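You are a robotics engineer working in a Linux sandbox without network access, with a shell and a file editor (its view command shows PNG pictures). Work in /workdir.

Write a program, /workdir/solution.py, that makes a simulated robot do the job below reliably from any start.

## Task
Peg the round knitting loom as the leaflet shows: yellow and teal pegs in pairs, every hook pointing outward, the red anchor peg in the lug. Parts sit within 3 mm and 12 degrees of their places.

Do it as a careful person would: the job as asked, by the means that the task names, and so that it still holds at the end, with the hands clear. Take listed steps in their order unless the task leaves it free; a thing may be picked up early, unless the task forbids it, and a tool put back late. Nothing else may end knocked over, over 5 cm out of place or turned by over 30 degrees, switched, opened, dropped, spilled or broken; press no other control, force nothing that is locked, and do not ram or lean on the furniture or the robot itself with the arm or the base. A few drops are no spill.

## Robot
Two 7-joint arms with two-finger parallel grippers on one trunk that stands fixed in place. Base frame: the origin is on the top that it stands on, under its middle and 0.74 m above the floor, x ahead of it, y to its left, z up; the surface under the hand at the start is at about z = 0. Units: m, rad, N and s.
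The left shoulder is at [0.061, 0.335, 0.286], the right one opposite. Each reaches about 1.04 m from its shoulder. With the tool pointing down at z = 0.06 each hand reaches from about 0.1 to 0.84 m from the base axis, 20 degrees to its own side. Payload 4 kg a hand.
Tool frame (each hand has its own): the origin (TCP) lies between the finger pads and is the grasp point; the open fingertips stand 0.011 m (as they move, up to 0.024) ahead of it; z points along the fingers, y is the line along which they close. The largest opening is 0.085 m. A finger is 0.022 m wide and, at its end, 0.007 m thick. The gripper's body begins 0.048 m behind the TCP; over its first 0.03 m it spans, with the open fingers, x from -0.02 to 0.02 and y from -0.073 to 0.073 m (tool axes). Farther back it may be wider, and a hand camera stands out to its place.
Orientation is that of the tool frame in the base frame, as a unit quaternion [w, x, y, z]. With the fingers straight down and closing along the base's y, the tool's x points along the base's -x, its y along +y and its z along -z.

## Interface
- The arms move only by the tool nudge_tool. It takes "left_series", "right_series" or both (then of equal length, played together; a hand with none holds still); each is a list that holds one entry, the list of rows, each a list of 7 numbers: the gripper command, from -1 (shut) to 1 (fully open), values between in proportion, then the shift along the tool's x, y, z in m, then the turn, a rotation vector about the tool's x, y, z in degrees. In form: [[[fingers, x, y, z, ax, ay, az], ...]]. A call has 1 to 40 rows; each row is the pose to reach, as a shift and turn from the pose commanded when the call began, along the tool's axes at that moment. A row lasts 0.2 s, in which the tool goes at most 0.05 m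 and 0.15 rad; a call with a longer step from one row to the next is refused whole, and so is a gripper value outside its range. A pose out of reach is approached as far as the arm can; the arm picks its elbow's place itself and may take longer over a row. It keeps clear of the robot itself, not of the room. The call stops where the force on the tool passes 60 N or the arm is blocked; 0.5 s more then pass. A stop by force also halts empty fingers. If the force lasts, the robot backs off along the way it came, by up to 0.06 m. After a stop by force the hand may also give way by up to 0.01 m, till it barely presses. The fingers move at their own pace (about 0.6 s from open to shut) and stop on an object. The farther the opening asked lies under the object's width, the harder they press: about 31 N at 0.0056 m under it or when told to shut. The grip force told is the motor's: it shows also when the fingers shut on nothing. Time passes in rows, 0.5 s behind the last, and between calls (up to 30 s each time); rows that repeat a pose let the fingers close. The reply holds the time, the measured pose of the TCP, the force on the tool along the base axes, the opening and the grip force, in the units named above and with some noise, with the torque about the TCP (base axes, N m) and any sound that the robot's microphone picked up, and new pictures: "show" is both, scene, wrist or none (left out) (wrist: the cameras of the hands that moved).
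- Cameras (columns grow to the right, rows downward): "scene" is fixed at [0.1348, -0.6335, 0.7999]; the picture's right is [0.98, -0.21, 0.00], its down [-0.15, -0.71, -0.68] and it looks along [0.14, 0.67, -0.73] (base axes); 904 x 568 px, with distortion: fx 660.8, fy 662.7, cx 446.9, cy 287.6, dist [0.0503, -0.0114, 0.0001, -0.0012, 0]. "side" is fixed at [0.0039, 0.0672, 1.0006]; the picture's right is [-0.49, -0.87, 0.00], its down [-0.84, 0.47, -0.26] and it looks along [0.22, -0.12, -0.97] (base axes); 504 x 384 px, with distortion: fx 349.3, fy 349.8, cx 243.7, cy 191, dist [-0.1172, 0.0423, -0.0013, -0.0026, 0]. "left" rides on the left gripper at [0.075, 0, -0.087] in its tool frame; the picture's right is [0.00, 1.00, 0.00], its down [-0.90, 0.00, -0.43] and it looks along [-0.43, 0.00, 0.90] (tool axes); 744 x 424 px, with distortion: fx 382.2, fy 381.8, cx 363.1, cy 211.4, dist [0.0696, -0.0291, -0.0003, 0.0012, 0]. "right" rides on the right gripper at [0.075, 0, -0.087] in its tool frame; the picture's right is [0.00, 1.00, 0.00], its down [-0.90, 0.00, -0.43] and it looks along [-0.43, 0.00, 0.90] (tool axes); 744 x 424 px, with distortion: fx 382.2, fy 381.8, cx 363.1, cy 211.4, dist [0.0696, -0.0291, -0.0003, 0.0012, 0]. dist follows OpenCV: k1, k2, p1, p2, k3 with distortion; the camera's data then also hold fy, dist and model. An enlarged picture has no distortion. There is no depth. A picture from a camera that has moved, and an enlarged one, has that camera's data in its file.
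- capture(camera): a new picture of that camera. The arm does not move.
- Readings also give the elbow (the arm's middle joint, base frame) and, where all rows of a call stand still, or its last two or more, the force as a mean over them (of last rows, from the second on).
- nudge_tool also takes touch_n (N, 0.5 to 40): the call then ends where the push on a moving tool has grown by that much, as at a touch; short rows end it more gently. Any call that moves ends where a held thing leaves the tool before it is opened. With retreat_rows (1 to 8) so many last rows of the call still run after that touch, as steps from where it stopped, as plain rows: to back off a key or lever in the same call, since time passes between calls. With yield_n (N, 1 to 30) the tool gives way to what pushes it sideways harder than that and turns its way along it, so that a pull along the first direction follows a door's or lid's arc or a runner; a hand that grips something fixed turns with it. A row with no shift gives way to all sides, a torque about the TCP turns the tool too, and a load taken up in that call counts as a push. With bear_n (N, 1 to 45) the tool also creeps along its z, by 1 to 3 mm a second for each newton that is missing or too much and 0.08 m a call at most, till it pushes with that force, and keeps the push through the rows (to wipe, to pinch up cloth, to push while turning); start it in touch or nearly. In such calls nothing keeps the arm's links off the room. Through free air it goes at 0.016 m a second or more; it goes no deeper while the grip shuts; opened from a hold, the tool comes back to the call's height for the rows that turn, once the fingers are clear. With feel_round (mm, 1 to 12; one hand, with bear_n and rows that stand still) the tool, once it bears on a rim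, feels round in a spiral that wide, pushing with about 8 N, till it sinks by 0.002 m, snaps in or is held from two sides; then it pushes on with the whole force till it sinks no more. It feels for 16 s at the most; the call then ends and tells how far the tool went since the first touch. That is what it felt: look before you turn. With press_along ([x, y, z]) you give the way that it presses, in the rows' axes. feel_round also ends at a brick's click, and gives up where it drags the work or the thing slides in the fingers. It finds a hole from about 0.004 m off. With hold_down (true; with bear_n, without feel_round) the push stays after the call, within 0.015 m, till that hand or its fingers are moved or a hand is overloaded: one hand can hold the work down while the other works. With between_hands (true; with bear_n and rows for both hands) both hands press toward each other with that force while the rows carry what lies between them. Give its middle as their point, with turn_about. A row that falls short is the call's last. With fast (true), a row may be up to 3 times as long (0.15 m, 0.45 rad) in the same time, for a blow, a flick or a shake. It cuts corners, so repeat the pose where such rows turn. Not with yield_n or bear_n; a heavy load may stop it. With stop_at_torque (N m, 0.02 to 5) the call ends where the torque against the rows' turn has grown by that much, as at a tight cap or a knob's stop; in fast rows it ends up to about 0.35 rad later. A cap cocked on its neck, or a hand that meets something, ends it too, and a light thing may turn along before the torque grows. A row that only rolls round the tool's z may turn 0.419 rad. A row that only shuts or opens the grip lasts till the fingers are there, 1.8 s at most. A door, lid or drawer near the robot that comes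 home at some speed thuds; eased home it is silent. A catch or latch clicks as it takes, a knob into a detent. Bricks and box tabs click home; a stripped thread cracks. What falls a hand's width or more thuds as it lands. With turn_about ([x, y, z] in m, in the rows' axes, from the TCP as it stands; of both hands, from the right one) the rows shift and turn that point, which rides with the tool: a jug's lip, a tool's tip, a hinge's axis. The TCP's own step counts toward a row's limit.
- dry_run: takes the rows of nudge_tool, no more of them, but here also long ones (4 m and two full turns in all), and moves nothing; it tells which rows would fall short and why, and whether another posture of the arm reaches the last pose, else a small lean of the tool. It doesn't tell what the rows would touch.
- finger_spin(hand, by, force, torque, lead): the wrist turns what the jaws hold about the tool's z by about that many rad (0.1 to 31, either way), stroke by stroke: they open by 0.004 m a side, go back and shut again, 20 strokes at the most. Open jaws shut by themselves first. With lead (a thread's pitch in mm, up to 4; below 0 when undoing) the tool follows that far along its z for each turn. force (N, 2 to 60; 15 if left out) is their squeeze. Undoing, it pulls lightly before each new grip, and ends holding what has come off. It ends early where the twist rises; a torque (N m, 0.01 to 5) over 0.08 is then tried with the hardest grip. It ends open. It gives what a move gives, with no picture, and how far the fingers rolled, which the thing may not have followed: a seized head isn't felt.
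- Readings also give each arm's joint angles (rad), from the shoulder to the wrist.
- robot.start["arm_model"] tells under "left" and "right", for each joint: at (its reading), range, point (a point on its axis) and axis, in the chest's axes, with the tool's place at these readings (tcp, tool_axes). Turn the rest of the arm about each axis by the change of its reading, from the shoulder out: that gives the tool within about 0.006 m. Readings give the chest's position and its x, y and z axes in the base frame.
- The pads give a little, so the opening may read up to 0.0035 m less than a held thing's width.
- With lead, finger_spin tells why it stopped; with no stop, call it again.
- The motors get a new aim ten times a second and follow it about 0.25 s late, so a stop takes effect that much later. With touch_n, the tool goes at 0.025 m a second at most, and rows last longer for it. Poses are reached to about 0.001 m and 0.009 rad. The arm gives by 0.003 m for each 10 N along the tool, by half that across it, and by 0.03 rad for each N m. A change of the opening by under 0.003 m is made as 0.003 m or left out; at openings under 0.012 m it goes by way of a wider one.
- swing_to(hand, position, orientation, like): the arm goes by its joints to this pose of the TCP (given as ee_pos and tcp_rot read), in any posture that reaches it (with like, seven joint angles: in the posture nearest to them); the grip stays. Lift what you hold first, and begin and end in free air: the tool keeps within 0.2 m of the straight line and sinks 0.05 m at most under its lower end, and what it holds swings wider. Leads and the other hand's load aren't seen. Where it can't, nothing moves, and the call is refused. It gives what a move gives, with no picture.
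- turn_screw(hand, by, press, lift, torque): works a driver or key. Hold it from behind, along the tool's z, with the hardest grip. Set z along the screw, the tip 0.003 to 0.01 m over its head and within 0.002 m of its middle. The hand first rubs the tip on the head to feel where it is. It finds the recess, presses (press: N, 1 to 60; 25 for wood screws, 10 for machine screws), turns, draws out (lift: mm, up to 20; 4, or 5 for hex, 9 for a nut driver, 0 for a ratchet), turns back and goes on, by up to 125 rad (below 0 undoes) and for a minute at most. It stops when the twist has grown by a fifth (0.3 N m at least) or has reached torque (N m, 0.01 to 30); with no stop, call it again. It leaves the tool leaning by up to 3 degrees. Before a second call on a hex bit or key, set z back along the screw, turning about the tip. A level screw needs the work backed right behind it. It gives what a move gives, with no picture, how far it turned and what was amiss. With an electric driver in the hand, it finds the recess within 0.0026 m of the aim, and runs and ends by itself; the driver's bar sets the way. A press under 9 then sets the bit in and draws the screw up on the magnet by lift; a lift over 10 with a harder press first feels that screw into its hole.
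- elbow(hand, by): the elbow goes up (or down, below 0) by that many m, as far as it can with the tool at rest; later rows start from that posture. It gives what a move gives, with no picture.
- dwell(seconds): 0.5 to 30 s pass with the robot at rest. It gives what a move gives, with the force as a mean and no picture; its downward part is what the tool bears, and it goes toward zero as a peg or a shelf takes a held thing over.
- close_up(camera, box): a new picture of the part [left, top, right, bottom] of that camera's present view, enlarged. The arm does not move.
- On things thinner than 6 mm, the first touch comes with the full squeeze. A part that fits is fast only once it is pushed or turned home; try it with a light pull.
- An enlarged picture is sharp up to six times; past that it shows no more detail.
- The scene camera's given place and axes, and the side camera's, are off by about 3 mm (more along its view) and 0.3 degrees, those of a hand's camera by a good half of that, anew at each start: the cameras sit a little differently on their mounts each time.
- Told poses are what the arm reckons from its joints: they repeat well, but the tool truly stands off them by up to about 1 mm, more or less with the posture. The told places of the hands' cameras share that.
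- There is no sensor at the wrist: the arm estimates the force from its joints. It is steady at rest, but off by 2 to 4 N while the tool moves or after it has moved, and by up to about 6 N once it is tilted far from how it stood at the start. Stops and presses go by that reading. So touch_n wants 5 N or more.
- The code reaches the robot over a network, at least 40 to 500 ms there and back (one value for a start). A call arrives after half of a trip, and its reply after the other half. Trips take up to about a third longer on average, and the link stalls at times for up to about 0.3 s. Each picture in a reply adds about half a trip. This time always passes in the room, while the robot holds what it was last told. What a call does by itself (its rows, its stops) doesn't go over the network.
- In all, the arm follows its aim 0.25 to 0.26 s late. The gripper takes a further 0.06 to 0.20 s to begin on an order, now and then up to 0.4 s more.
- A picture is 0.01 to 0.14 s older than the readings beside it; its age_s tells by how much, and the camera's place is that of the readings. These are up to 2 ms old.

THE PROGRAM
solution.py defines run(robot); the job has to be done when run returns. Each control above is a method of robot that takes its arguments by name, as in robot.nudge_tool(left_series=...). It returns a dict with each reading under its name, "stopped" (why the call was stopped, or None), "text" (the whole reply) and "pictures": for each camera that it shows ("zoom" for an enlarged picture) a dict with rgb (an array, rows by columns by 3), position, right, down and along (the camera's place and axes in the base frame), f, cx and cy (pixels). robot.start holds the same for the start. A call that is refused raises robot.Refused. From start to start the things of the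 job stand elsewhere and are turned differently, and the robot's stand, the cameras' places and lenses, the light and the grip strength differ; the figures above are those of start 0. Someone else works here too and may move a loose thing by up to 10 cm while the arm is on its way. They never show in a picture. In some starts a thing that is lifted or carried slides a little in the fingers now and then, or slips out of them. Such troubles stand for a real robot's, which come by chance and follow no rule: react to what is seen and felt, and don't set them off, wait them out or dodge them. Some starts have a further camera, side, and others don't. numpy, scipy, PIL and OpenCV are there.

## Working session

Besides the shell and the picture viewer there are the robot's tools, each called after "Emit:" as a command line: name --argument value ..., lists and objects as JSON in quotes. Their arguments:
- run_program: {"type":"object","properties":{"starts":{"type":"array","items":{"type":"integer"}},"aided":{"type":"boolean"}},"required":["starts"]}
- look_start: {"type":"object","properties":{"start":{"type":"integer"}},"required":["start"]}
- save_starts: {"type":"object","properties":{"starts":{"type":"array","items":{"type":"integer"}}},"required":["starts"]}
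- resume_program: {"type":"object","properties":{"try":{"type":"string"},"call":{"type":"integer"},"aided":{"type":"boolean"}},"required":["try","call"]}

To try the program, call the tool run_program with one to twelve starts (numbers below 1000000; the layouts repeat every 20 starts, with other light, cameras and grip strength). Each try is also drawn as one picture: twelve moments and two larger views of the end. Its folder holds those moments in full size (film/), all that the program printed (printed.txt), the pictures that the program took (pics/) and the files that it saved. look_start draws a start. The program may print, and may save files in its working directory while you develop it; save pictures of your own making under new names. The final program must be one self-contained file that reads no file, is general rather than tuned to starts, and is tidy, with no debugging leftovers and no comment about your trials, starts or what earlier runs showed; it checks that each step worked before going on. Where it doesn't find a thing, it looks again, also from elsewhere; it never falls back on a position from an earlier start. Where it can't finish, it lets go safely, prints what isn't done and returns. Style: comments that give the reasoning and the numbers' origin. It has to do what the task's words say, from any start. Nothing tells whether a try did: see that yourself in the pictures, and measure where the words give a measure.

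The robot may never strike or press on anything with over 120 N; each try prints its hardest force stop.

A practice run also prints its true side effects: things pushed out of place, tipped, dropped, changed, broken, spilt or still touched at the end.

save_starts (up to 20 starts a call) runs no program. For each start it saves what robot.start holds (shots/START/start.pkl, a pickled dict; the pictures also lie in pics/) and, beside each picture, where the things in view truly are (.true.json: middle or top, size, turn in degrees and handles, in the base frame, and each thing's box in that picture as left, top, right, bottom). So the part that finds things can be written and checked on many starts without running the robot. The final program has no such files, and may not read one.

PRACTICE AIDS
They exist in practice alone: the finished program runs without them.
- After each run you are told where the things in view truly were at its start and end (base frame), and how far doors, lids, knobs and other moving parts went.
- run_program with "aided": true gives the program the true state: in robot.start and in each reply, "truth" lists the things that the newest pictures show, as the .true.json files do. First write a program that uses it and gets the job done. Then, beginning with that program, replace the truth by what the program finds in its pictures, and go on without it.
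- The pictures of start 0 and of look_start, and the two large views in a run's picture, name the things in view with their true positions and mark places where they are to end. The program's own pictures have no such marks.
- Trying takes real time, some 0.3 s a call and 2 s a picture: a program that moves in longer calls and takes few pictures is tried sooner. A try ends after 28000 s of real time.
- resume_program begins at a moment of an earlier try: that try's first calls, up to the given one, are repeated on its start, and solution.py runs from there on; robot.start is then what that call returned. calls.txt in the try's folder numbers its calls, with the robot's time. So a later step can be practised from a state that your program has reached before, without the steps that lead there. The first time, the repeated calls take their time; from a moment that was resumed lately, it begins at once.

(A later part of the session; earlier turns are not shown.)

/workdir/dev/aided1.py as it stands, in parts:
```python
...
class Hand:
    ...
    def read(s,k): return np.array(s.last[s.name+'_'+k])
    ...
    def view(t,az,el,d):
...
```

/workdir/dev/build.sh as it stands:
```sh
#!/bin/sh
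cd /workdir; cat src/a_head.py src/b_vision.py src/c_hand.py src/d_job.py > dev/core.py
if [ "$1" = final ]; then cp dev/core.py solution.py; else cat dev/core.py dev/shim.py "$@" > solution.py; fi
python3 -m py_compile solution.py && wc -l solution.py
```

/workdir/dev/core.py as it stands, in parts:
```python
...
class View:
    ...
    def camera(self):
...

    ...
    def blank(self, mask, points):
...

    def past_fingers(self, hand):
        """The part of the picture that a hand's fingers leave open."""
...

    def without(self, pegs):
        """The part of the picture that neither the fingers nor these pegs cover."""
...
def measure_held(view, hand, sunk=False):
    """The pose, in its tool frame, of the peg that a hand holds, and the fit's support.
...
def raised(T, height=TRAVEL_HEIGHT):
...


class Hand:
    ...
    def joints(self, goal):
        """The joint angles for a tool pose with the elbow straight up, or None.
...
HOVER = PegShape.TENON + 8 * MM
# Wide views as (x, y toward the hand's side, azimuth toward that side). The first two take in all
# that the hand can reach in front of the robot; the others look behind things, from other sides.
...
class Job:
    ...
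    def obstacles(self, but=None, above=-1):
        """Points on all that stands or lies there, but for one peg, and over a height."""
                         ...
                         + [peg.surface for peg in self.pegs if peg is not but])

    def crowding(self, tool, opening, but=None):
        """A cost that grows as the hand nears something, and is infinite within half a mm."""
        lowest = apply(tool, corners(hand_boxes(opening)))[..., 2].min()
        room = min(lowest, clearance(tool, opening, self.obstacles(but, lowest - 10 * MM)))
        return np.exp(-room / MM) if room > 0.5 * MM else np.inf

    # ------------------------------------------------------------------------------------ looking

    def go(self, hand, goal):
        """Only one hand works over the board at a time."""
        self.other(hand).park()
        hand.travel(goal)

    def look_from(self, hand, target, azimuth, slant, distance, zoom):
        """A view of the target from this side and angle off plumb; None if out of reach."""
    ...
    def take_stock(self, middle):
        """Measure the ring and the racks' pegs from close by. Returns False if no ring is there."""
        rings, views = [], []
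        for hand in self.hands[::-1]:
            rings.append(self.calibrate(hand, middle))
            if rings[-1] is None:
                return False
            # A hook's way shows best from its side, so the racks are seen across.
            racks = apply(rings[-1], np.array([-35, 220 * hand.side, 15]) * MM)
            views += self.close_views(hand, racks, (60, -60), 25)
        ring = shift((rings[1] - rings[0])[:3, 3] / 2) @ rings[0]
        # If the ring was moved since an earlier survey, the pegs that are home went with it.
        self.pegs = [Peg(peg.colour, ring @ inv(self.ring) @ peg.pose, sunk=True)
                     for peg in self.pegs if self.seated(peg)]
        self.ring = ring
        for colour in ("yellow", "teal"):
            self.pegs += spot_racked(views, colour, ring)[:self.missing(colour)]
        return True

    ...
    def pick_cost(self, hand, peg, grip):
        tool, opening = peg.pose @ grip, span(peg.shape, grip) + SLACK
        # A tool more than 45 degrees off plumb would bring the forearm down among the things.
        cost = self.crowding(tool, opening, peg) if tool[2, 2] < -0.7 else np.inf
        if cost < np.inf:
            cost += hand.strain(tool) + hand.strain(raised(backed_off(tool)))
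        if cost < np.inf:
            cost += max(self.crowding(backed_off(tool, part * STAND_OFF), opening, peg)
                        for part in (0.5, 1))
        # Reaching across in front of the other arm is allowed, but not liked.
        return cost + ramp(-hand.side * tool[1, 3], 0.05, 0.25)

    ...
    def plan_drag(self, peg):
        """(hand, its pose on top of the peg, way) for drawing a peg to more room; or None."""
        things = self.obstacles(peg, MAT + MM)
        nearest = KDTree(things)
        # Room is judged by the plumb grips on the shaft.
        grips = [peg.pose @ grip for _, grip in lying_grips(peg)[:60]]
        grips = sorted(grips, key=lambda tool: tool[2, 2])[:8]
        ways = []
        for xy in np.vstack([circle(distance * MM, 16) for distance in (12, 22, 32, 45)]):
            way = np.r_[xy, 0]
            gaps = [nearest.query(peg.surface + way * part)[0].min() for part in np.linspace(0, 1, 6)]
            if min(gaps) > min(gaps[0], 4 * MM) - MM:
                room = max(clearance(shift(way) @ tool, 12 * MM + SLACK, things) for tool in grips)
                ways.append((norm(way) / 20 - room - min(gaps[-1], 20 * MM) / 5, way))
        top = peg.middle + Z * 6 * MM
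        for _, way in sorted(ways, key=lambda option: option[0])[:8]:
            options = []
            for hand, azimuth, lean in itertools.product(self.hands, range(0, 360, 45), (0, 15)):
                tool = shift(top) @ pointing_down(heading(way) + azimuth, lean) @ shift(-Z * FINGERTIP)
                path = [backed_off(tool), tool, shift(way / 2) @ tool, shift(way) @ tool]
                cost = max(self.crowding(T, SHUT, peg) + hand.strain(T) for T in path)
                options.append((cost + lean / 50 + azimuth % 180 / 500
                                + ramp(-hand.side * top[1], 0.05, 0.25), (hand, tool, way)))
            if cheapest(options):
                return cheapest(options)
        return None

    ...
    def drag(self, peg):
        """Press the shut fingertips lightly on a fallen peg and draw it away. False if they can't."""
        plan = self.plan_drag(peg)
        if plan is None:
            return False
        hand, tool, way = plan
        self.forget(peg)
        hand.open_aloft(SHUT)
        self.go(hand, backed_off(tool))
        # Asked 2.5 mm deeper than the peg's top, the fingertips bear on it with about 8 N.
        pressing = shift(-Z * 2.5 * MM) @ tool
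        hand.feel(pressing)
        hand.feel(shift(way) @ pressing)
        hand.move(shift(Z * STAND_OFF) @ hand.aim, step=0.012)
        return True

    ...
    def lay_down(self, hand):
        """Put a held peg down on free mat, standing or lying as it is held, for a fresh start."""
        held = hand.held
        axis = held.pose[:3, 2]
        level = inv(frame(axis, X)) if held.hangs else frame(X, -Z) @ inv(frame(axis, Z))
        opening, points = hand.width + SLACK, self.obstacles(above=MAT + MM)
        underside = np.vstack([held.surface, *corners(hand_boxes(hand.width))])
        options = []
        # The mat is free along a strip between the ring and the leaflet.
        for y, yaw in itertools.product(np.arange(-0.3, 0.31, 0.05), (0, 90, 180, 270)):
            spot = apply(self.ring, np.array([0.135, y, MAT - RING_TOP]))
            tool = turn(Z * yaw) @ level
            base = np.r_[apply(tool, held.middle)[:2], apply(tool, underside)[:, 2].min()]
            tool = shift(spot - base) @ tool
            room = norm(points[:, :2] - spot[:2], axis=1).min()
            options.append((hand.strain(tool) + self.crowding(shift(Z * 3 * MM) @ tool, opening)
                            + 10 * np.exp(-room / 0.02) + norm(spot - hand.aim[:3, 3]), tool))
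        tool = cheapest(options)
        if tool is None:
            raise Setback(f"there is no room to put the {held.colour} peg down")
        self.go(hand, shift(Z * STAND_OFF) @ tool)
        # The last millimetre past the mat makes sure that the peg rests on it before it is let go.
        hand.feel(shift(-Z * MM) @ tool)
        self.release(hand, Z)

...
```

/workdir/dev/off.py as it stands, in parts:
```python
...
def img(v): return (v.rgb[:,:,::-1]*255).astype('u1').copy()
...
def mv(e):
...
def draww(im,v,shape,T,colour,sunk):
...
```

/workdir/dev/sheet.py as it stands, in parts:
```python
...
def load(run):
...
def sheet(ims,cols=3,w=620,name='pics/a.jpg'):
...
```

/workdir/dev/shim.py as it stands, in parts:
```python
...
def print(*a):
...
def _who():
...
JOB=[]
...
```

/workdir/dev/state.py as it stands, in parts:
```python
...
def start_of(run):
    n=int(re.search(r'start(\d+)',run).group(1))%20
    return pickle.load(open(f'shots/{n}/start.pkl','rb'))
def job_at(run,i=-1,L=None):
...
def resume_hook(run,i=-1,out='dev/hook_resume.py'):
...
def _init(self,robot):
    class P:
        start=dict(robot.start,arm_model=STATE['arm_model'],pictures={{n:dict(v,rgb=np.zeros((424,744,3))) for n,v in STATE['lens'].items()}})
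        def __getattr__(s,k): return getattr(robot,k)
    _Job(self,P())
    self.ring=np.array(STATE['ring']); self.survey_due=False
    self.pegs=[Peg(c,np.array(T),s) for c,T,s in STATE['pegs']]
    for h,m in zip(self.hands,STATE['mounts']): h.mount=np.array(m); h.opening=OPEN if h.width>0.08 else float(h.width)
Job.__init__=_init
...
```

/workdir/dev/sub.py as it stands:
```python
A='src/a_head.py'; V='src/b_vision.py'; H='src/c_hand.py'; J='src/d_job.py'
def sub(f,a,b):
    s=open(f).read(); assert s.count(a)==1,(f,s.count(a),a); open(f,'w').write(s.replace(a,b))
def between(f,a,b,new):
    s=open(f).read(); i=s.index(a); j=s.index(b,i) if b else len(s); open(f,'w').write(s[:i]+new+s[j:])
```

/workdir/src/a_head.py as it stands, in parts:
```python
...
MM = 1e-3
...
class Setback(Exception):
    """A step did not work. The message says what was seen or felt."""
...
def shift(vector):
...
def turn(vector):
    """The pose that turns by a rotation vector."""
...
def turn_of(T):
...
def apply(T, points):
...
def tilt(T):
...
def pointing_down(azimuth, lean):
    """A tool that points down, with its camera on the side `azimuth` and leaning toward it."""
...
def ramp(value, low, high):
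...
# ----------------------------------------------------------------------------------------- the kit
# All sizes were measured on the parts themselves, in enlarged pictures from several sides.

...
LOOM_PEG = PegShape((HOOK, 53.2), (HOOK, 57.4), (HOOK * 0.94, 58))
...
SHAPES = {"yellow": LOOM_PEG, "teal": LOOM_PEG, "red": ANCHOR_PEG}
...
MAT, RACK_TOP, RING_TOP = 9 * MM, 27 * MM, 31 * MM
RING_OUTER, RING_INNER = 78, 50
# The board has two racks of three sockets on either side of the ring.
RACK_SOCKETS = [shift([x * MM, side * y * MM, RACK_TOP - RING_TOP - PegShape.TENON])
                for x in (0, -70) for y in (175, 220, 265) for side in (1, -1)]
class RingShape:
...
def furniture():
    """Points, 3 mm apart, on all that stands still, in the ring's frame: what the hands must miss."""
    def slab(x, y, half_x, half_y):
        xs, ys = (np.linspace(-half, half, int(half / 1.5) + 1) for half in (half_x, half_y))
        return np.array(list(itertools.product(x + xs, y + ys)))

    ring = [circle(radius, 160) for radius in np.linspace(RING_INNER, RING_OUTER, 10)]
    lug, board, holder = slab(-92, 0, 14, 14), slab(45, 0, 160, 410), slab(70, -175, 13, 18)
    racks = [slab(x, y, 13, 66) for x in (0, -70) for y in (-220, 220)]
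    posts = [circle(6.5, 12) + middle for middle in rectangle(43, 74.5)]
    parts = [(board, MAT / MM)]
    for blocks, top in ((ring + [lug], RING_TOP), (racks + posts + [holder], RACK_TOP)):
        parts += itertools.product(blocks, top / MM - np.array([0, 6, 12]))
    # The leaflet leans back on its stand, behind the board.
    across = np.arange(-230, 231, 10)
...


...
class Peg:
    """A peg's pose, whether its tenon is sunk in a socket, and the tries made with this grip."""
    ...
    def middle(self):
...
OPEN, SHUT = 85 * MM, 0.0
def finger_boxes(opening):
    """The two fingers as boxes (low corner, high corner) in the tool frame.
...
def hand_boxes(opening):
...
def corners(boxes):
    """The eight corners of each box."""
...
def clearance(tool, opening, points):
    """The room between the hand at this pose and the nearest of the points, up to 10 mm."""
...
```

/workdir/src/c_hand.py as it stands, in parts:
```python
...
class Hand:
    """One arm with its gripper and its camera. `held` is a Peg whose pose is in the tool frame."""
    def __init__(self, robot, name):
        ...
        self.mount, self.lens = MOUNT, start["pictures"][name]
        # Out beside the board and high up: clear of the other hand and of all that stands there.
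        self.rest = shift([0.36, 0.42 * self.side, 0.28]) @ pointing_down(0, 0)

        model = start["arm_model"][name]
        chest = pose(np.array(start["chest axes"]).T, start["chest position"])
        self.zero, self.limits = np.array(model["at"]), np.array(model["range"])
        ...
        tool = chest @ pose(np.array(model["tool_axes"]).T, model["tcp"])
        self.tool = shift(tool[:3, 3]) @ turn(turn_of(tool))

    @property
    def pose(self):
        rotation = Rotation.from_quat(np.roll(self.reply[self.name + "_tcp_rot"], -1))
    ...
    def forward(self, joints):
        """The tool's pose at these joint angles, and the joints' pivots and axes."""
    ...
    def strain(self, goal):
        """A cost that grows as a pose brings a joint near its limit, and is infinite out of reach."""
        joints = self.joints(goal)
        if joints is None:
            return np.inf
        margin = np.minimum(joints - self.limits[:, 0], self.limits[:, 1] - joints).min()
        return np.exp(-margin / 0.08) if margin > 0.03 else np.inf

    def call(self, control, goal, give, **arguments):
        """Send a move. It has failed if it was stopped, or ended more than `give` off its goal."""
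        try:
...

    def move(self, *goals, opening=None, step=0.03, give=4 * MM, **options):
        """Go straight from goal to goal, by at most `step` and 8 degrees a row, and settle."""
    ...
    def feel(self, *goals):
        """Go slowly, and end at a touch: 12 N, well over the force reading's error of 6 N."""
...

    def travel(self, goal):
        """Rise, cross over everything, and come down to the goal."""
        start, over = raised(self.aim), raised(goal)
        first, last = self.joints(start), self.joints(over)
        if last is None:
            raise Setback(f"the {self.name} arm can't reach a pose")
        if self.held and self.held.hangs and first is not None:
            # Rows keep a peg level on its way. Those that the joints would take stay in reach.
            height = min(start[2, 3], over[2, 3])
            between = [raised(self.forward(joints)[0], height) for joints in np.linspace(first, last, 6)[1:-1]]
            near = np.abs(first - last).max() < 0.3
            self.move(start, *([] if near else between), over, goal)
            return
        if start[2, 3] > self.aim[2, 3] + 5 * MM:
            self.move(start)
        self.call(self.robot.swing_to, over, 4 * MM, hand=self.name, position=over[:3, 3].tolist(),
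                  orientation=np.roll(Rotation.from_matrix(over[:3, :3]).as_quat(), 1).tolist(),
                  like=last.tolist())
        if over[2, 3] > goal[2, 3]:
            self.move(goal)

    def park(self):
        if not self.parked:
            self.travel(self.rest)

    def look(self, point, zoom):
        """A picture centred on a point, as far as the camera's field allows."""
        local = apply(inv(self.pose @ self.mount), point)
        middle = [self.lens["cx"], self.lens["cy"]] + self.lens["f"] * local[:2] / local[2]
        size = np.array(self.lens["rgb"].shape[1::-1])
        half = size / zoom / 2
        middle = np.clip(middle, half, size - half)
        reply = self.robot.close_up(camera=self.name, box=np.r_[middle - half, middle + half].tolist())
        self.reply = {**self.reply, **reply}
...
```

View /workdir/runs/016_start14/film.png

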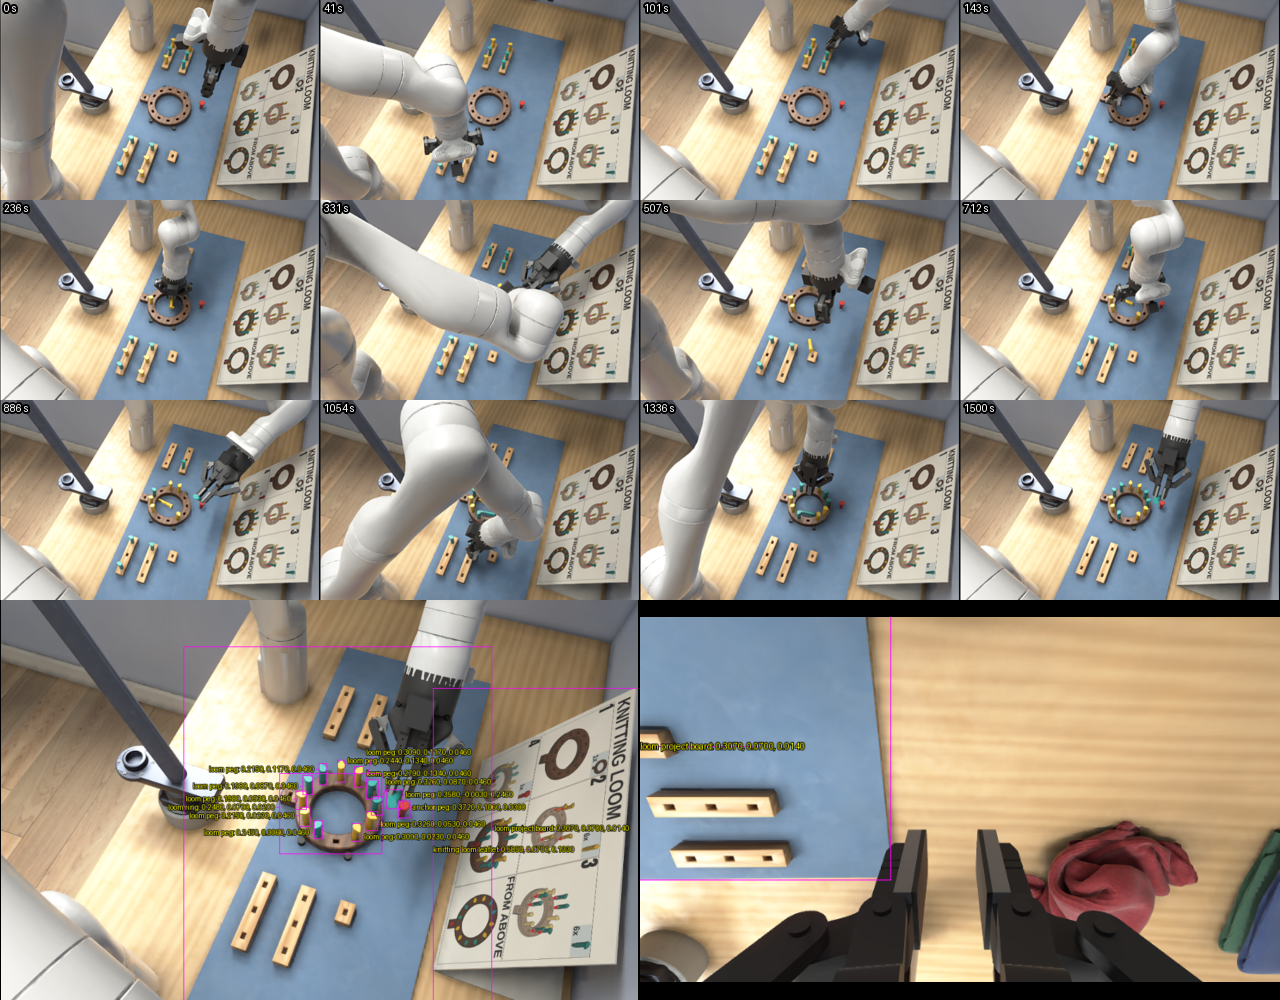

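```bash
cd /workdir && grep -v "handover plan.*None" runs/016_start14/notes.txt | sed -n 46,60p | cut -c1-200; grep -v "handover plan.*None" runs/016_start14/notes.txt | grep -c refused; cat > /tmp/a.py <<'EOF'
exec(open('dev/off.py').read())
L=load('016_start14'); ims=[]
for i in (6,22,23):
    e=L[i]; v=mv(e); T,w,(c,P)=e['other']; ims.append(draww(img(v),v,SHAPES[c],T@P,c,False)); print(i,e['tag'],T[:3,3],T[:3,2],T[:3,0])
sheet(ims,2,744)
EOF
python3 /tmp/a.py; sed -n '/1434\.[0-9] s/,$p' runs/016_start14/calls.txt | head -50 | tr '\n' ';'
```

```text
  #22 held 0.67 [  5.3  -0.1  -5.4  -1.8 -10.4   0.2] w 11.5 truth-est [-0.1 -4.   3.3] tilt 60/69 yaw -46
## Setback: the teal peg has shifted in the fingers
  handover plan 0.3s (array([ 0. , -0.6, -0.8]), array([ 0.,  0., 68.]), 25, 180)
  #23 held 0.80 [  8.8  -0.4  -7.8  -3.9 -12.2  -2.6] w 11.5 truth-est [  2.3 -11.9   7.4] tilt 50/72 yaw -43
## Setback: the teal peg has shifted in the fingers
## Setback: the left arm refused a move: it found no way there; nothing moved
## Setback: the left arm refused a move: it found no way there; nothing moved
## Setback: the left arm refused a move: it found no way there; nothing moved
## Setback: the left arm refused a move: it found no way there; nothing moved
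## Setback: the left arm refused a move: it found no way there; nothing moved
## Setback: the left arm refused a move: it found no way there; nothing moved
## Setback: the left arm refused a move: it found no way there; nothing moved
## Setback: the left arm refused a move: it found no way there; nothing moved
## Setback: the left arm refused a move: it found no way there; nothing moved
## Setback: the left arm refused a move: it found no way there; nothing moved
61
6 see_held/hand_over [0.37 0.02 0.24] [-0.43 -0.75 -0.5 ] [ 0.25  0.43 -0.87]
22 see_held/hand_over [0.36 0.02 0.25] [ 0.   -0.5  -0.87] [ 0.    0.87 -0.5 ]
23 see_held/hand_over [0.36 0.02 0.25] [-0.   -0.64 -0.77] [ 0.07  0.76 -0.64]
619 1434.6 s swing_to;620 1434.7 s close_up;621 1439.3 s nudge_tool;622 1441.9 s swing_to;623 1443.3 s nudge_tool;624 1443.5 s close_up;625 1445.8 s nudge_tool;626 1447.2 s nudge_tool;627 1448.6 s nudge_tool;628 1450.7 s nudge_tool;629 1455.3 s swing_to;630 1456.8 s nudge_tool;631 1460.7 s swing_to;632 1462.0 s nudge_tool;633 1462.1 s close_up;634 1464.2 s nudge_tool;635 1468.4 s swing_to;636 1470.5 s swing_to;637 1474.4 s swing_to;638 1475.6 s nudge_tool;639 1475.7 s close_up;640 1477.6 s nudge_tool;641 1481.8 s swing_to;
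```

View /workdir/pics/a.jpg

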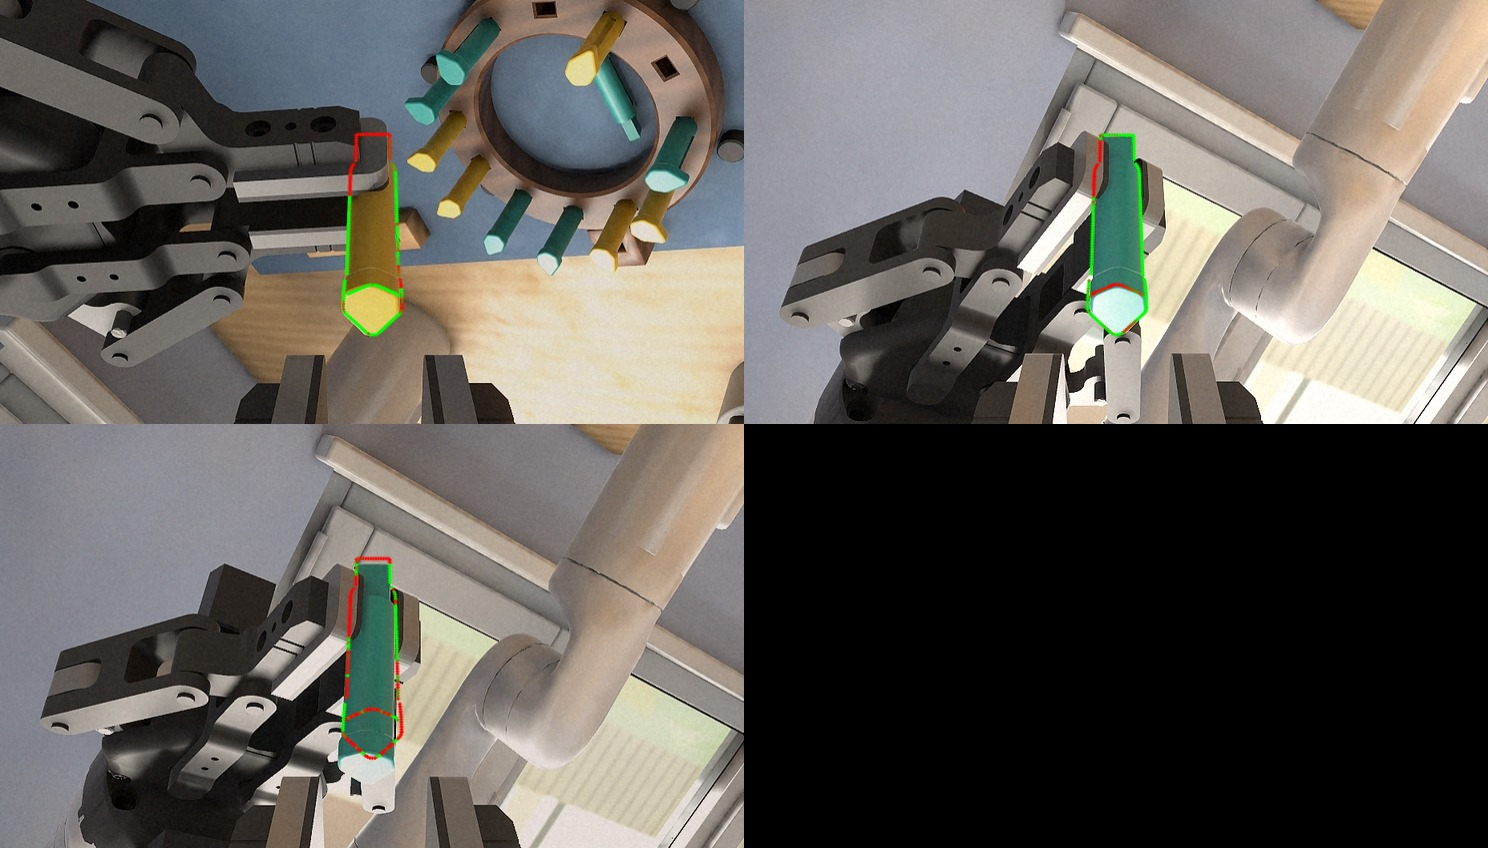

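```bash
cd /workdir && cat > /tmp/e.py <<'EOF'
exec(open('dev/sub.py').read())
between(V,"        self.open = self.past_fingers(hand)","\n    @property","        self.open = self.past(self.tool, finger_boxes(hand.width))\n")
between(V,"    def past_fingers(self, hand):","    def without(",'''    def past(self, tool, boxes):
        """The part of the picture that these boxes of a hand at this pose leave open."""
        mask = np.ones(self.rgb.shape[:2], np.uint8)
        for box in corners(boxes):
            self.blank(mask, apply(tool, box))
        return mask

''')
between(V,"    # A hand's own camera looks in between","    pivot = np.clip",'''    # A hand's own camera looks in between the pads, and nothing hides the peg from it.
    masks = [np.ones_like(view.open)]
    if view.hand is not hand:
        nearer = int(apply(inv(tool), view.camera[:3, 3])[1] < 0)
        masks = [view.open & view.past(tool, np.split(finger_boxes(hand.width), 2)[nearer][:2])]
''')
EOF
python3 /tmp/e.py
cat > dev/t13.py <<'EOF'
exec(open('dev/off.py').read())
import types
for run in sys.argv[1:]:
  L=load(run)
  for i,e in enumerate(L):
    if e['tag']=='see_held/hand_over' and e['other'][2] and not e['held']:
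        v=mv(e); T,w,(c,P)=e['other']; g=types.SimpleNamespace(pose=T,width=float(w),held=Peg(c,P))
        Q,s=measure_held(v,g); D=inv(P)@Q; p=Peg(c,T@Q)
        cen=apply(p.pose,np.array([2.05*MM*(p.shape is LOOM_PEG),0,p.shape.length/2])); t=min([t for t in e['truth'] if 'peg' in t['name']],key=lambda t:norm(t['centre']-cen))
        print(run,i,'%.2f'%s,np.r_[D[:3,3]*1e3,turn_of(D)].round(1),'truth-est',((t['centre']-cen)*1e3).round(1),t['tilt'],round(tilt(p.pose)))
EOF
python3 dev/t13.py 016_start14 012_start12 012_start13 012_start14
cat > /tmp/exp.py <<'EOF'
def run(robot):
    job=Job(robot); JOB[:]=[job]; L,R=job.hands
    L.opening=SHUT; L.held=Peg('teal',np.array(HELD)); job.pegs=[p for p in job.pegs if tilt(p.pose)<20]; R.aim=R.rest
    np.set_printoptions(precision=2)
    _print(L.reply['left_joint angles'],L.limits.T)
    def go(h,goal):
        over=raised(goal); last=h.joints(over); _print('goal',over[:3,3],over[:3,0],over[:3,2],last)
        q=np.roll(Rotation.from_matrix(over[:3,:3]).as_quat(),1).tolist()
        for like in (last.tolist(),None):
            try:
                r=robot.swing_to(hand='left',position=over[:3,3].tolist(),orientation=q,**({'like':like} if like else {})); _print('ok',r['left_joint angles']); break
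            except robot.Refused as e: _print(e)
        raise Setback('x')
    job.go=go
    try: job.lay_down(L)
    except Setback: pass
EOF
python3 - <<'EOF'
exec(open('dev/state.py').read().split("if __name__")[0])
L=load('016_start14'); resume_hook('016_start14',23)
P=L[23]['other'][2][1]@shift([8.8e-3,-.4e-3,-7.8e-3])@turn([-3.9,-12.2,-2.6])
open('/tmp/exp.py','a').write('HELD=%r\n'%P.tolist())
EOF
sh dev/build.sh dev/hook_resume.py /tmp/exp.py
```

```text
016_start14 6 0.94 [ 0.9 -0.3 -0.2  0.1 -0.4 -2.1] truth-est [-0.5 -0.8 -0.2] 30 30
016_start14 22 1.00 [ 1.5  0.1 -1.4 -0.2  0.9  2.3] truth-est [ 0.5 -1.5 -0.4] 60 59
016_start14 23 0.97 [-2.9  0.2  5.4  1.8 10.9  1.2] truth-est [ 0.4 -1.6  0.2] 50 50
012_start12 23 0.87 [ 2.6 -0.2 -1.6  0.3 -2.5 -8. ] truth-est [0.7 1.7 0.1] 48 48
012_start12 35 0.91 [ 0.1  1.2 -1.7  1.9 -0.5  4.7] truth-est [ 0.3 -0.8  0.7] 32 32
012_start12 57 0.95 [-1.2 -1.   0.2 -1.3  1.4 -8. ] truth-est [ 0.4 -0.2 -0.7] 31 31
012_start12 69 0.95 [ 1.  -0.  -1.5  0.8 -0.5 -1.7] truth-est [1.6 0.9 0. ] 46 46
012_start12 76 0.98 [-1.8  1.1 -0.8  0.6  2.5 -0.1] truth-est [-0.7 -1.8 -0.2] 31 32
012_start12 83 0.93 [-1.8 -1.4  0.7 -0.8  3.2 -1. ] truth-est [0.4 0.1 0. ] 29 28
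012_start12 90 0.89 [ 1.2 -0.5  0.7  0.6  0.   1.4] truth-est [-0.7 -0.1 -2.1] 31 30
012_start12 107 1.00 [-1.7 -0.1  0.  -1.2  1.1  1.1] truth-est [-1.   0.1  0.2] 31 31
012_start12 123 0.97 [ 1.9 -0.6 -0.9  0.2  0.8 -4.6] truth-est [ 1.2  0.7 -0.1] 45 44
012_start13 28 0.90 [ 2.3  0.9  0.1  0.1 -1.2 -5.8] truth-est [-0.9  0.9  0.8] 28 29
012_start13 50 0.90 [-0.5  0.7  2.2  0.4 -0.9 -0.8] truth-est [-0.3  0.1 -1.7] 32 31
012_start13 57 0.86 [-2.5 -1.1  1.6  0.1  3.3 -0.9] truth-est [-1.1  1.4 -0.2] 30 27
012_start13 74 0.91 [ 1.6  0.8  0.6  0.8 -2.5  3. ] truth-est [-0.7 -0.1 -0.8] 31 30
012_start13 86 0.98 [-0.6  1.8  1.4  0.3  0.8 -2.6] truth-est [-0.9  1.   0.8] 30 30
012_start13 98 0.97 [-0.3  1.5  0.2  4.8 -1.   4.6] truth-est [ 1.4  1.1 -0.7] 25 25
012_start13 125 0.99 [-0.5 -0.9 -0.2 -0.3 -0.4  1.1] truth-est [ 0.9 -0.1  0.5] 61 61
012_start14 38 0.92 [-1.9  0.5 -0.6 -0.4  1.1 -0.6] truth-est [ 0.6 -0.9 -0. ] 29 29
012_start14 45 0.95 [ 0.9  0.7  0.4  1.2 -0.5 -6. ] truth-est [-0.  -0.4 -0.4] 29 29
012_start14 62 0.99 [ 1.3  0.6  0.8  0.9 -0.8 -1.3] truth-est [-0.  -0.5  0.1] 29 29
012_start14 74 0.96 [-1.2 -0.1 -0.9  0.2  1.9  1. ] truth-est [ 0.1 -0.1  0.3] 31 32
012_start14 81 0.92 [-1.6 -0.8  1.4 -0.5 -2.1 -0.9] truth-est [ 2.  -1.1 -0.8] 30 30
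012_start14 108 0.99 [-0.7  1.5 -0.2  1.9 -0.5  2.6] truth-est [ 0.6 -1.3  0.5] 32 32
1575 solution.py
```

Emit:
resume_program --try "016_start14" --call 641

```text
start 14: the program ran to its end; ended at 1491 s after 2 calls; force stops 0; side effects: lm peg is still touched; picture: runs/017_start14/film.png
truly, at the start (base frame, m): loom peg middle [0.19, -0.15, 0.042], turned -90.0 degrees; loom peg middle [0.19, 0.245, 0.042], turned -90.0 degrees; loom peg middle [0.26, 0.245, 0.042], turned -90.0 degrees; loom peg middle [0.26, -0.105, 0.042], turned -90.0 degrees; loom peg middle [0.26, 0.335, 0.042], turned -90.0 degrees; loom peg middle [0.26, -0.15, 0.042], turned -90.0 degrees; loom peg middle [0.19, 0.29, 0.042], turned -90.0 degrees; loom peg middle [0.19, -0.105, 0.042], turned -90.0 degrees; loom peg middle [0.26, -0.195, 0.042], turned -90.0 degrees; loom peg middle [0.19, 0.335, 0.042], turned -90.0 degrees; loom peg middle [0.19, -0.195, 0.042], turned -90.0 degrees; loom peg middle [0.26, 0.29, 0.042], turned -90.0 degrees; anchor peg middle [0.372, 0.106, 0.03], turned -165.0 degrees; knitting loom leaflet middle [0.585, 0.07, 0.133], turned -90.0 degrees; loom ring middle [0.248, 0.07, 0.02], turned -90.0 degrees; loom project board middle [0.307, 0.07, 0.014], turned -90.0 degrees
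truly, at the end (base frame, m): loom peg middle [0.326, 0.053, 0.046], turned 75.0 degrees; loom peg middle [0.198, 0.053, 0.046], turned -75.0 degrees; loom peg middle [0.215, 0.117, 0.046], turned -135.0 degrees; loom peg middle [0.326, 0.087, 0.046], turned 106.0 degrees; loom peg middle [0.279, 0.134, 0.046], turned 165.0 degrees; loom peg middle [0.244, 0.134, 0.046], turned -165.0 degrees; loom peg middle [0.198, 0.087, 0.046], turned -105.0 degrees; loom peg middle [0.309, 0.117, 0.046], turned 135.0 degrees; loom peg middle [0.215, 0.023, 0.046], turned -46.0 degrees; loom peg middle [0.309, 0.023, 0.046], turned 45.0 degrees; loom peg middle [0.245, 0.006, 0.046], turned -16.0 degrees; loom peg middle [0.41, -0.228, 0.147], turned -82.0 degrees; anchor peg middle [0.372, 0.106, 0.03], turned -165.0 degrees; loom project board middle [0.307, 0.07, 0.014], turned -90.0 degrees; loom ring middle [0.248, 0.07, 0.02], turned -90.0 degrees; knitting loom leaflet middle [0.585, 0.07, 0.133], turned -90.0 degrees
[0.349, 0.206, -0.005, 2.091, -0.956, 0.829, -1.183] [[-3.05 -2.2  -3.05  0.03 -3.05 -2.04 -3.05]
 [ 3.05  2.2   3.05  2.53  3.05  2.04  3.05]]
goal [ 0.39 -0.23  0.16] [-0.92  0.13 -0.38] [ 0.38 -0.   -0.93] [1.2  0.82 0.   1.17 0.42 1.05 1.88]
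it found no way there; nothing moved
ok [0.833, 0.984, -0.874, 1.145, 1.122, 1.358, 1.536]
```

```bash
cd /workdir && cat > /tmp/a.py <<'EOF'
import pickle,numpy as np,cv2
ims=[]
for n in range(20):
    s=pickle.load(open(f'shots/{n}/start.pkl','rb')); out=None
    xs,ys=np.meshgrid(np.arange(0.9,-0.3,-0.006),np.arange(0.9,-0.9,-0.006),indexing='ij'); P=np.stack([xs,ys,0*xs],-1).reshape(-1,3)
    out=np.zeros(xs.shape+(3,),'u1')
    for c in ('right','left','side','scene'):
        if c not in s['pictures']: continue
        p=s['pictures'][c]; R=np.array([p['right'],p['down'],p['along']]); L=(P-p['position'])@R.T
        K=np.array([[p['f'],0,p['cx']],[0,p.get('fy',p['f']),p['cy']],[0,0,1]])
        uv=cv2.projectPoints(L,np.zeros(3),np.zeros(3),K,np.array(p.get('dist',np.zeros(5)),float))[0].reshape(xs.shape+(2,)).astype('f4')
        ok=((L[:,2]>0)&(np.abs(L[:,:2]).max(1)<1.1*L[:,2])).reshape(xs.shape)&(uv[...,0]>0)&(uv[...,1]>0)&(uv[...,0]<p['rgb'].shape[1]-1)&(uv[...,1]<p['rgb'].shape[0]-1)
        out[ok]=cv2.remap(p['rgb'][:,:,::-1],uv,None,1)[ok]
    for y in (0.6,0.5,0,-0.5,-0.6): cv2.line(out,(int((0.9-y)/.006),0),(int((0.9-y)/.006),200),(0,255,0) if y else (0,0,255),1)
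    cv2.putText(out,str(n),(3,18),0,.7,(0,255,255),2); ims.append(out)
cv2.imwrite('pics/a.jpg',np.vstack([np.hstack(ims[i:i+5]) for i in range(0,20,5)]),[1,92])
EOF
python3 /tmp/a.py
```

```text
(no output)
```

View /workdir/pics/a.jpg

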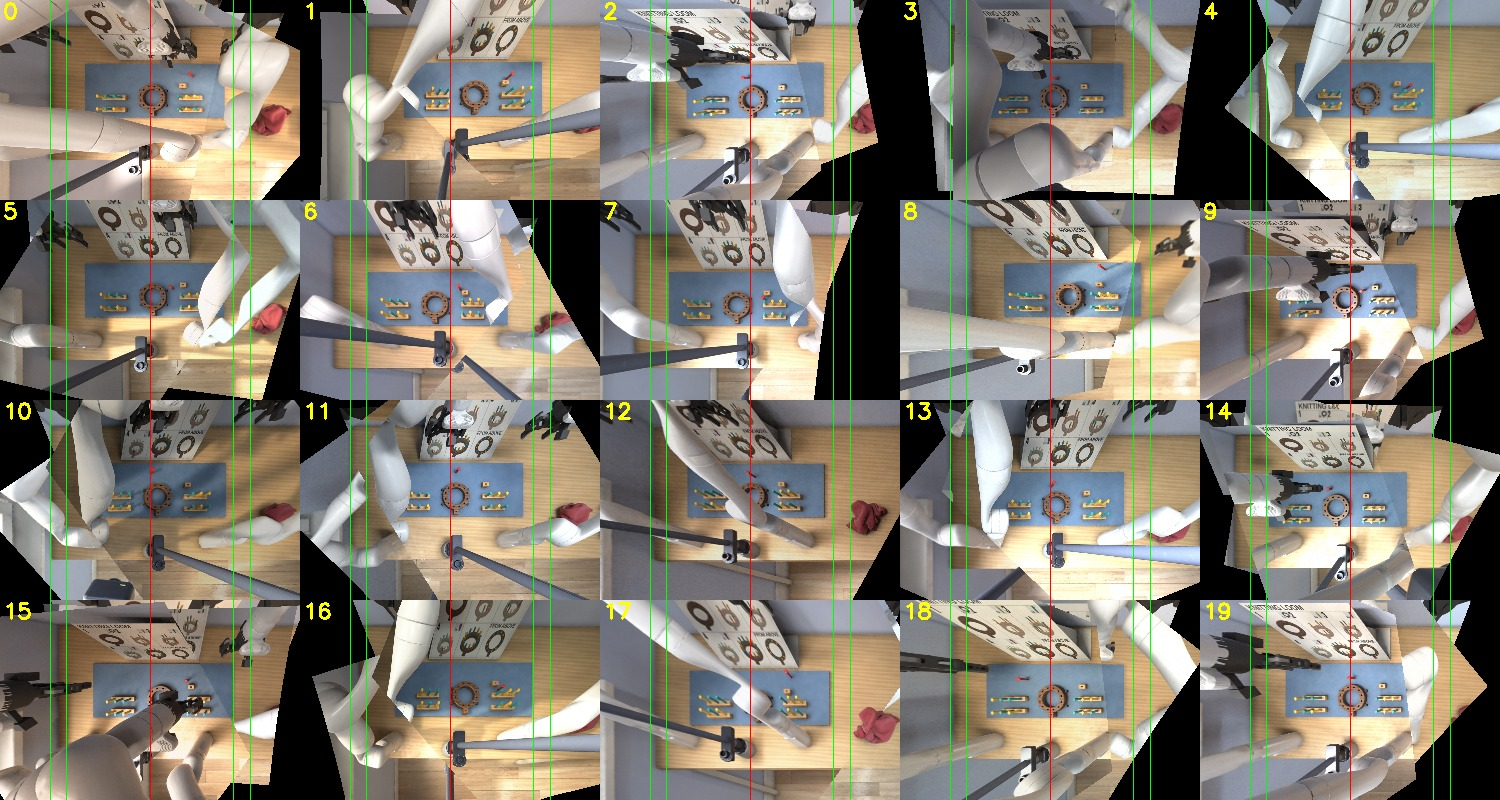

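```bash
cd /workdir && cat > /tmp/e.py <<'EOF'
exec(open('dev/sub.py').read())
between(H,"        # Out beside the board and high up","\n        model = start",'''        self.barred = []        # joint angles of poses that the arm failed to get to
''')
sub(H,'''        self.tool = shift(tool[:3, 3]) @ turn(turn_of(tool))
''','''        self.tool = shift(tool[:3, 3]) @ turn(turn_of(tool))
        # Until the board is found, the one place known to be free is straight ahead of the shoulder.
        self.rest_y = self.pivots[0, 1]
''')
sub(H,'''    @property
    def parked(self):''','''    @property
    def rest(self):
        """Out to the side and high up: clear of the other hand and of all that stands there."""
        return shift([0.36, self.rest_y, 0.28]) @ pointing_down(0, 0)

    @property
    def parked(self):''')
sub(H,'''        if joints is None:
            return np.inf
        margin''','''        if joints is None or any(np.abs(joints - barred).max() < 0.15 for barred in self.barred):
            return np.inf
        margin''')
sub(H,'''    def call(self, control''','''    def crossing(self, goal):
        """A cost for reaching across in front of the other arm, which is allowed but not liked."""
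        return ramp(-self.side * goal[1, 3], 0.05, 0.25)

    def call(self, control''')
between(H,"    def travel(self, goal):","    def park(self):",'''    def travel(self, goal):
        """Rise, cross over everything, and come down to the goal."""
        start, over = raised(self.aim), raised(goal)
        first, last = self.joints(start), self.joints(over)
        if last is None:
            raise Setback(f"the {self.name} arm can't reach a pose")
        # Rows keep a hanging peg plumb. Otherwise a swing is better, as it sets the elbow too.
        if not (self.held and self.held.hangs):
            if start[2, 3] > self.aim[2, 3] + 5 * MM:
                self.move(start)
            if self.swing(over, last):
                if over[2, 3] > goal[2, 3]:
                    self.move(goal)
                return
        # The way that the joints would take stays in reach, which a straight line may not.
        between = []
        if first is not None and np.abs(first - last).max() > 0.3:
            between = [raised(self.forward(joints)[0], min(start[2, 3], over[2, 3]))
                       for joints in np.linspace(first, last, 6)[1:-1]]
        self.move(start, *between, over, goal)

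    def swing(self, goal, joints):
        """Go to a pose by the joints. False if the robot finds no way; plans then avoid the pose."""
        turned = np.roll(Rotation.from_matrix(goal[:3, :3]).as_quat(), 1)
        try:
            self.call(self.robot.swing_to, goal, 4 * MM, hand=self.name, like=joints.tolist(),
                      position=goal[:3, 3].tolist(), orientation=turned.tolist())
        except Setback:
            self.barred.append(joints)
            return False
        return True

''')
between(J,"    def crowding(self, tool, opening, but=None):","    # ------------------------------------------------------------------------------------ looking",'''    def crowding(self, tool, opening, but=None):
        """A cost that grows as the hand nears something, and is infinite within half a mm."""
        _, y, z = apply(tool, corners(hand_boxes(opening))).T
        room = min(z.min(), ELBOW_ROOM - np.abs(y - self.ring[1, 3]).max(),
                   clearance(tool, opening, self.obstacles(but, z.min() - 10 * MM)))
        return np.exp(-room / MM) if room > 0.5 * MM else np.inf

''')
sub(J,"# Wide views as","# The hands keep within 0.15 m of the board's ends, since the table may stand against a wall.\nELBOW_ROOM = BOARD_END + 0.15\n# Wide views as")
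sub(A,"RING_OUTER, RING_INNER = 78, 50\n","RING_OUTER, RING_INNER = 78, 50\nBOARD_END = 410 * MM\n")
sub(A,"slab(45, 0, 160, 410)","slab(45, 0, 160, BOARD_END / MM)")
sub(J,'''        rings, views = [], []
        for hand in self.hands[::-1]:
''','''        rings, views = [], []
        for hand in self.hands:
            hand.rest_y = middle[1] + hand.side * BOARD_END
        for hand in self.hands[::-1]:
''')
sub(J,'''        # Reaching across in front of the other arm is allowed, but not liked.
        return cost + ramp(-hand.side * tool[1, 3], 0.05, 0.25)''','''        return cost + hand.crossing(tool)''')
sub(J,'''                options.append((cost + lean / 50 + azimuth % 180 / 500
                                + ramp(-hand.side * top[1], 0.05, 0.25), (hand, tool, way)))''','''                cost += hand.strain(raised(tool)) + hand.crossing(tool)
                options.append((cost + lean / 50 + azimuth % 180 / 500, (hand, tool, way)))''')
sub(J,'''            options.append((hand.strain(tool) + self.crowding(shift(Z * 3 * MM) @ tool, opening)
                            + 10 * np.exp(-room / 0.02) + norm(spot - hand.aim[:3, 3]), tool))''','''            cost = hand.strain(tool) + hand.strain(raised(tool)) + hand.crossing(tool)
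            cost += self.crowding(shift(Z * 3 * MM) @ tool, opening) + 10 * np.exp(-room / 0.02)
            options.append((cost + norm(spot - hand.aim[:3, 3]), tool))''')
sub(J,'''        pressing = shift(-Z * 2.5 * MM) @ tool
        hand.feel(pressing)
        hand.feel(shift(way) @ pressing)''','''        hand.feel(shift(-Z * 2.5 * MM) @ tool)
        # They sink a little on the way, to keep in touch with a peg that rolls under them.
        hand.feel(shift(way - Z * 4.5 * MM) @ tool)''')
sub('dev/state.py',"h.mount=np.array(m);","h.mount=np.array(m); h.rest_y=self.ring[1,3]+h.side*BOARD_END;")
sub('dev/shim.py',"JOB=[]\n","JOB=[]\n_wrap('swing',lambda r,a,p,t: r or print('no swing',a[0].name,a[1][:3,3]*1e3,a[1][:3,2],a[0].pose[:3,3]*1e3,_who()),Hand)\n")
EOF
python3 /tmp/e.py
cat > dev/hook_late.py <<'EOF'
def hook(job,robot):
    rng=np.random.default_rng(int(abs(robot.start['left_ee_pos'][0])*1e6)+SEED)
    call=Hand.call; dropped=[0]; reds=[0]
    def call2(self,control,goal,give,**k):
        key=self.name+'_series'; f=sys._getframe(2)
        if self.held and key in k and f.f_code.co_name=='travel' and f.f_back.f_back.f_code.co_name=='insert' and len(k[key][0])>7 and not getattr(self.held,'safe',0):
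            self.held.safe=1; red=self.held.colour=='red'; n=sum(map(job.seated,job.pegs))
            if (red and reds[0]<2) or (not red and dropped[0]<3 and rng.random()<(0.08 if n<6 else 0.45)):
                rows=k[key][0]; n=int(rng.integers(max(3,len(rows)//2),len(rows)+1)); rows=rows[:n]+[[0.0]+r[1:] for r in (rows+[rows[-1]]*3)[n:n+3]]
                self.reply=control(**{key:[rows]}); self.aim=self.pose; self.move(self.aim,opening=SHUT); dropped[0]+=not red; reds[0]+=red
                raise Setback('injected drop')
        return call(self,control,goal,give,**k)
    Hand.call=call2
SEED=1
EOF
sh dev/build.sh dev/hook_late.py; sed -n '/def travel/,/def park/p' src/c_hand.py | head -5
```

```text
1588 solution.py
    def travel(self, goal):
        """Rise, cross over everything, and come down to the goal."""
        start, over = raised(self.aim), raised(goal)
        first, last = self.joints(start), self.joints(over)
        if last is None:
```

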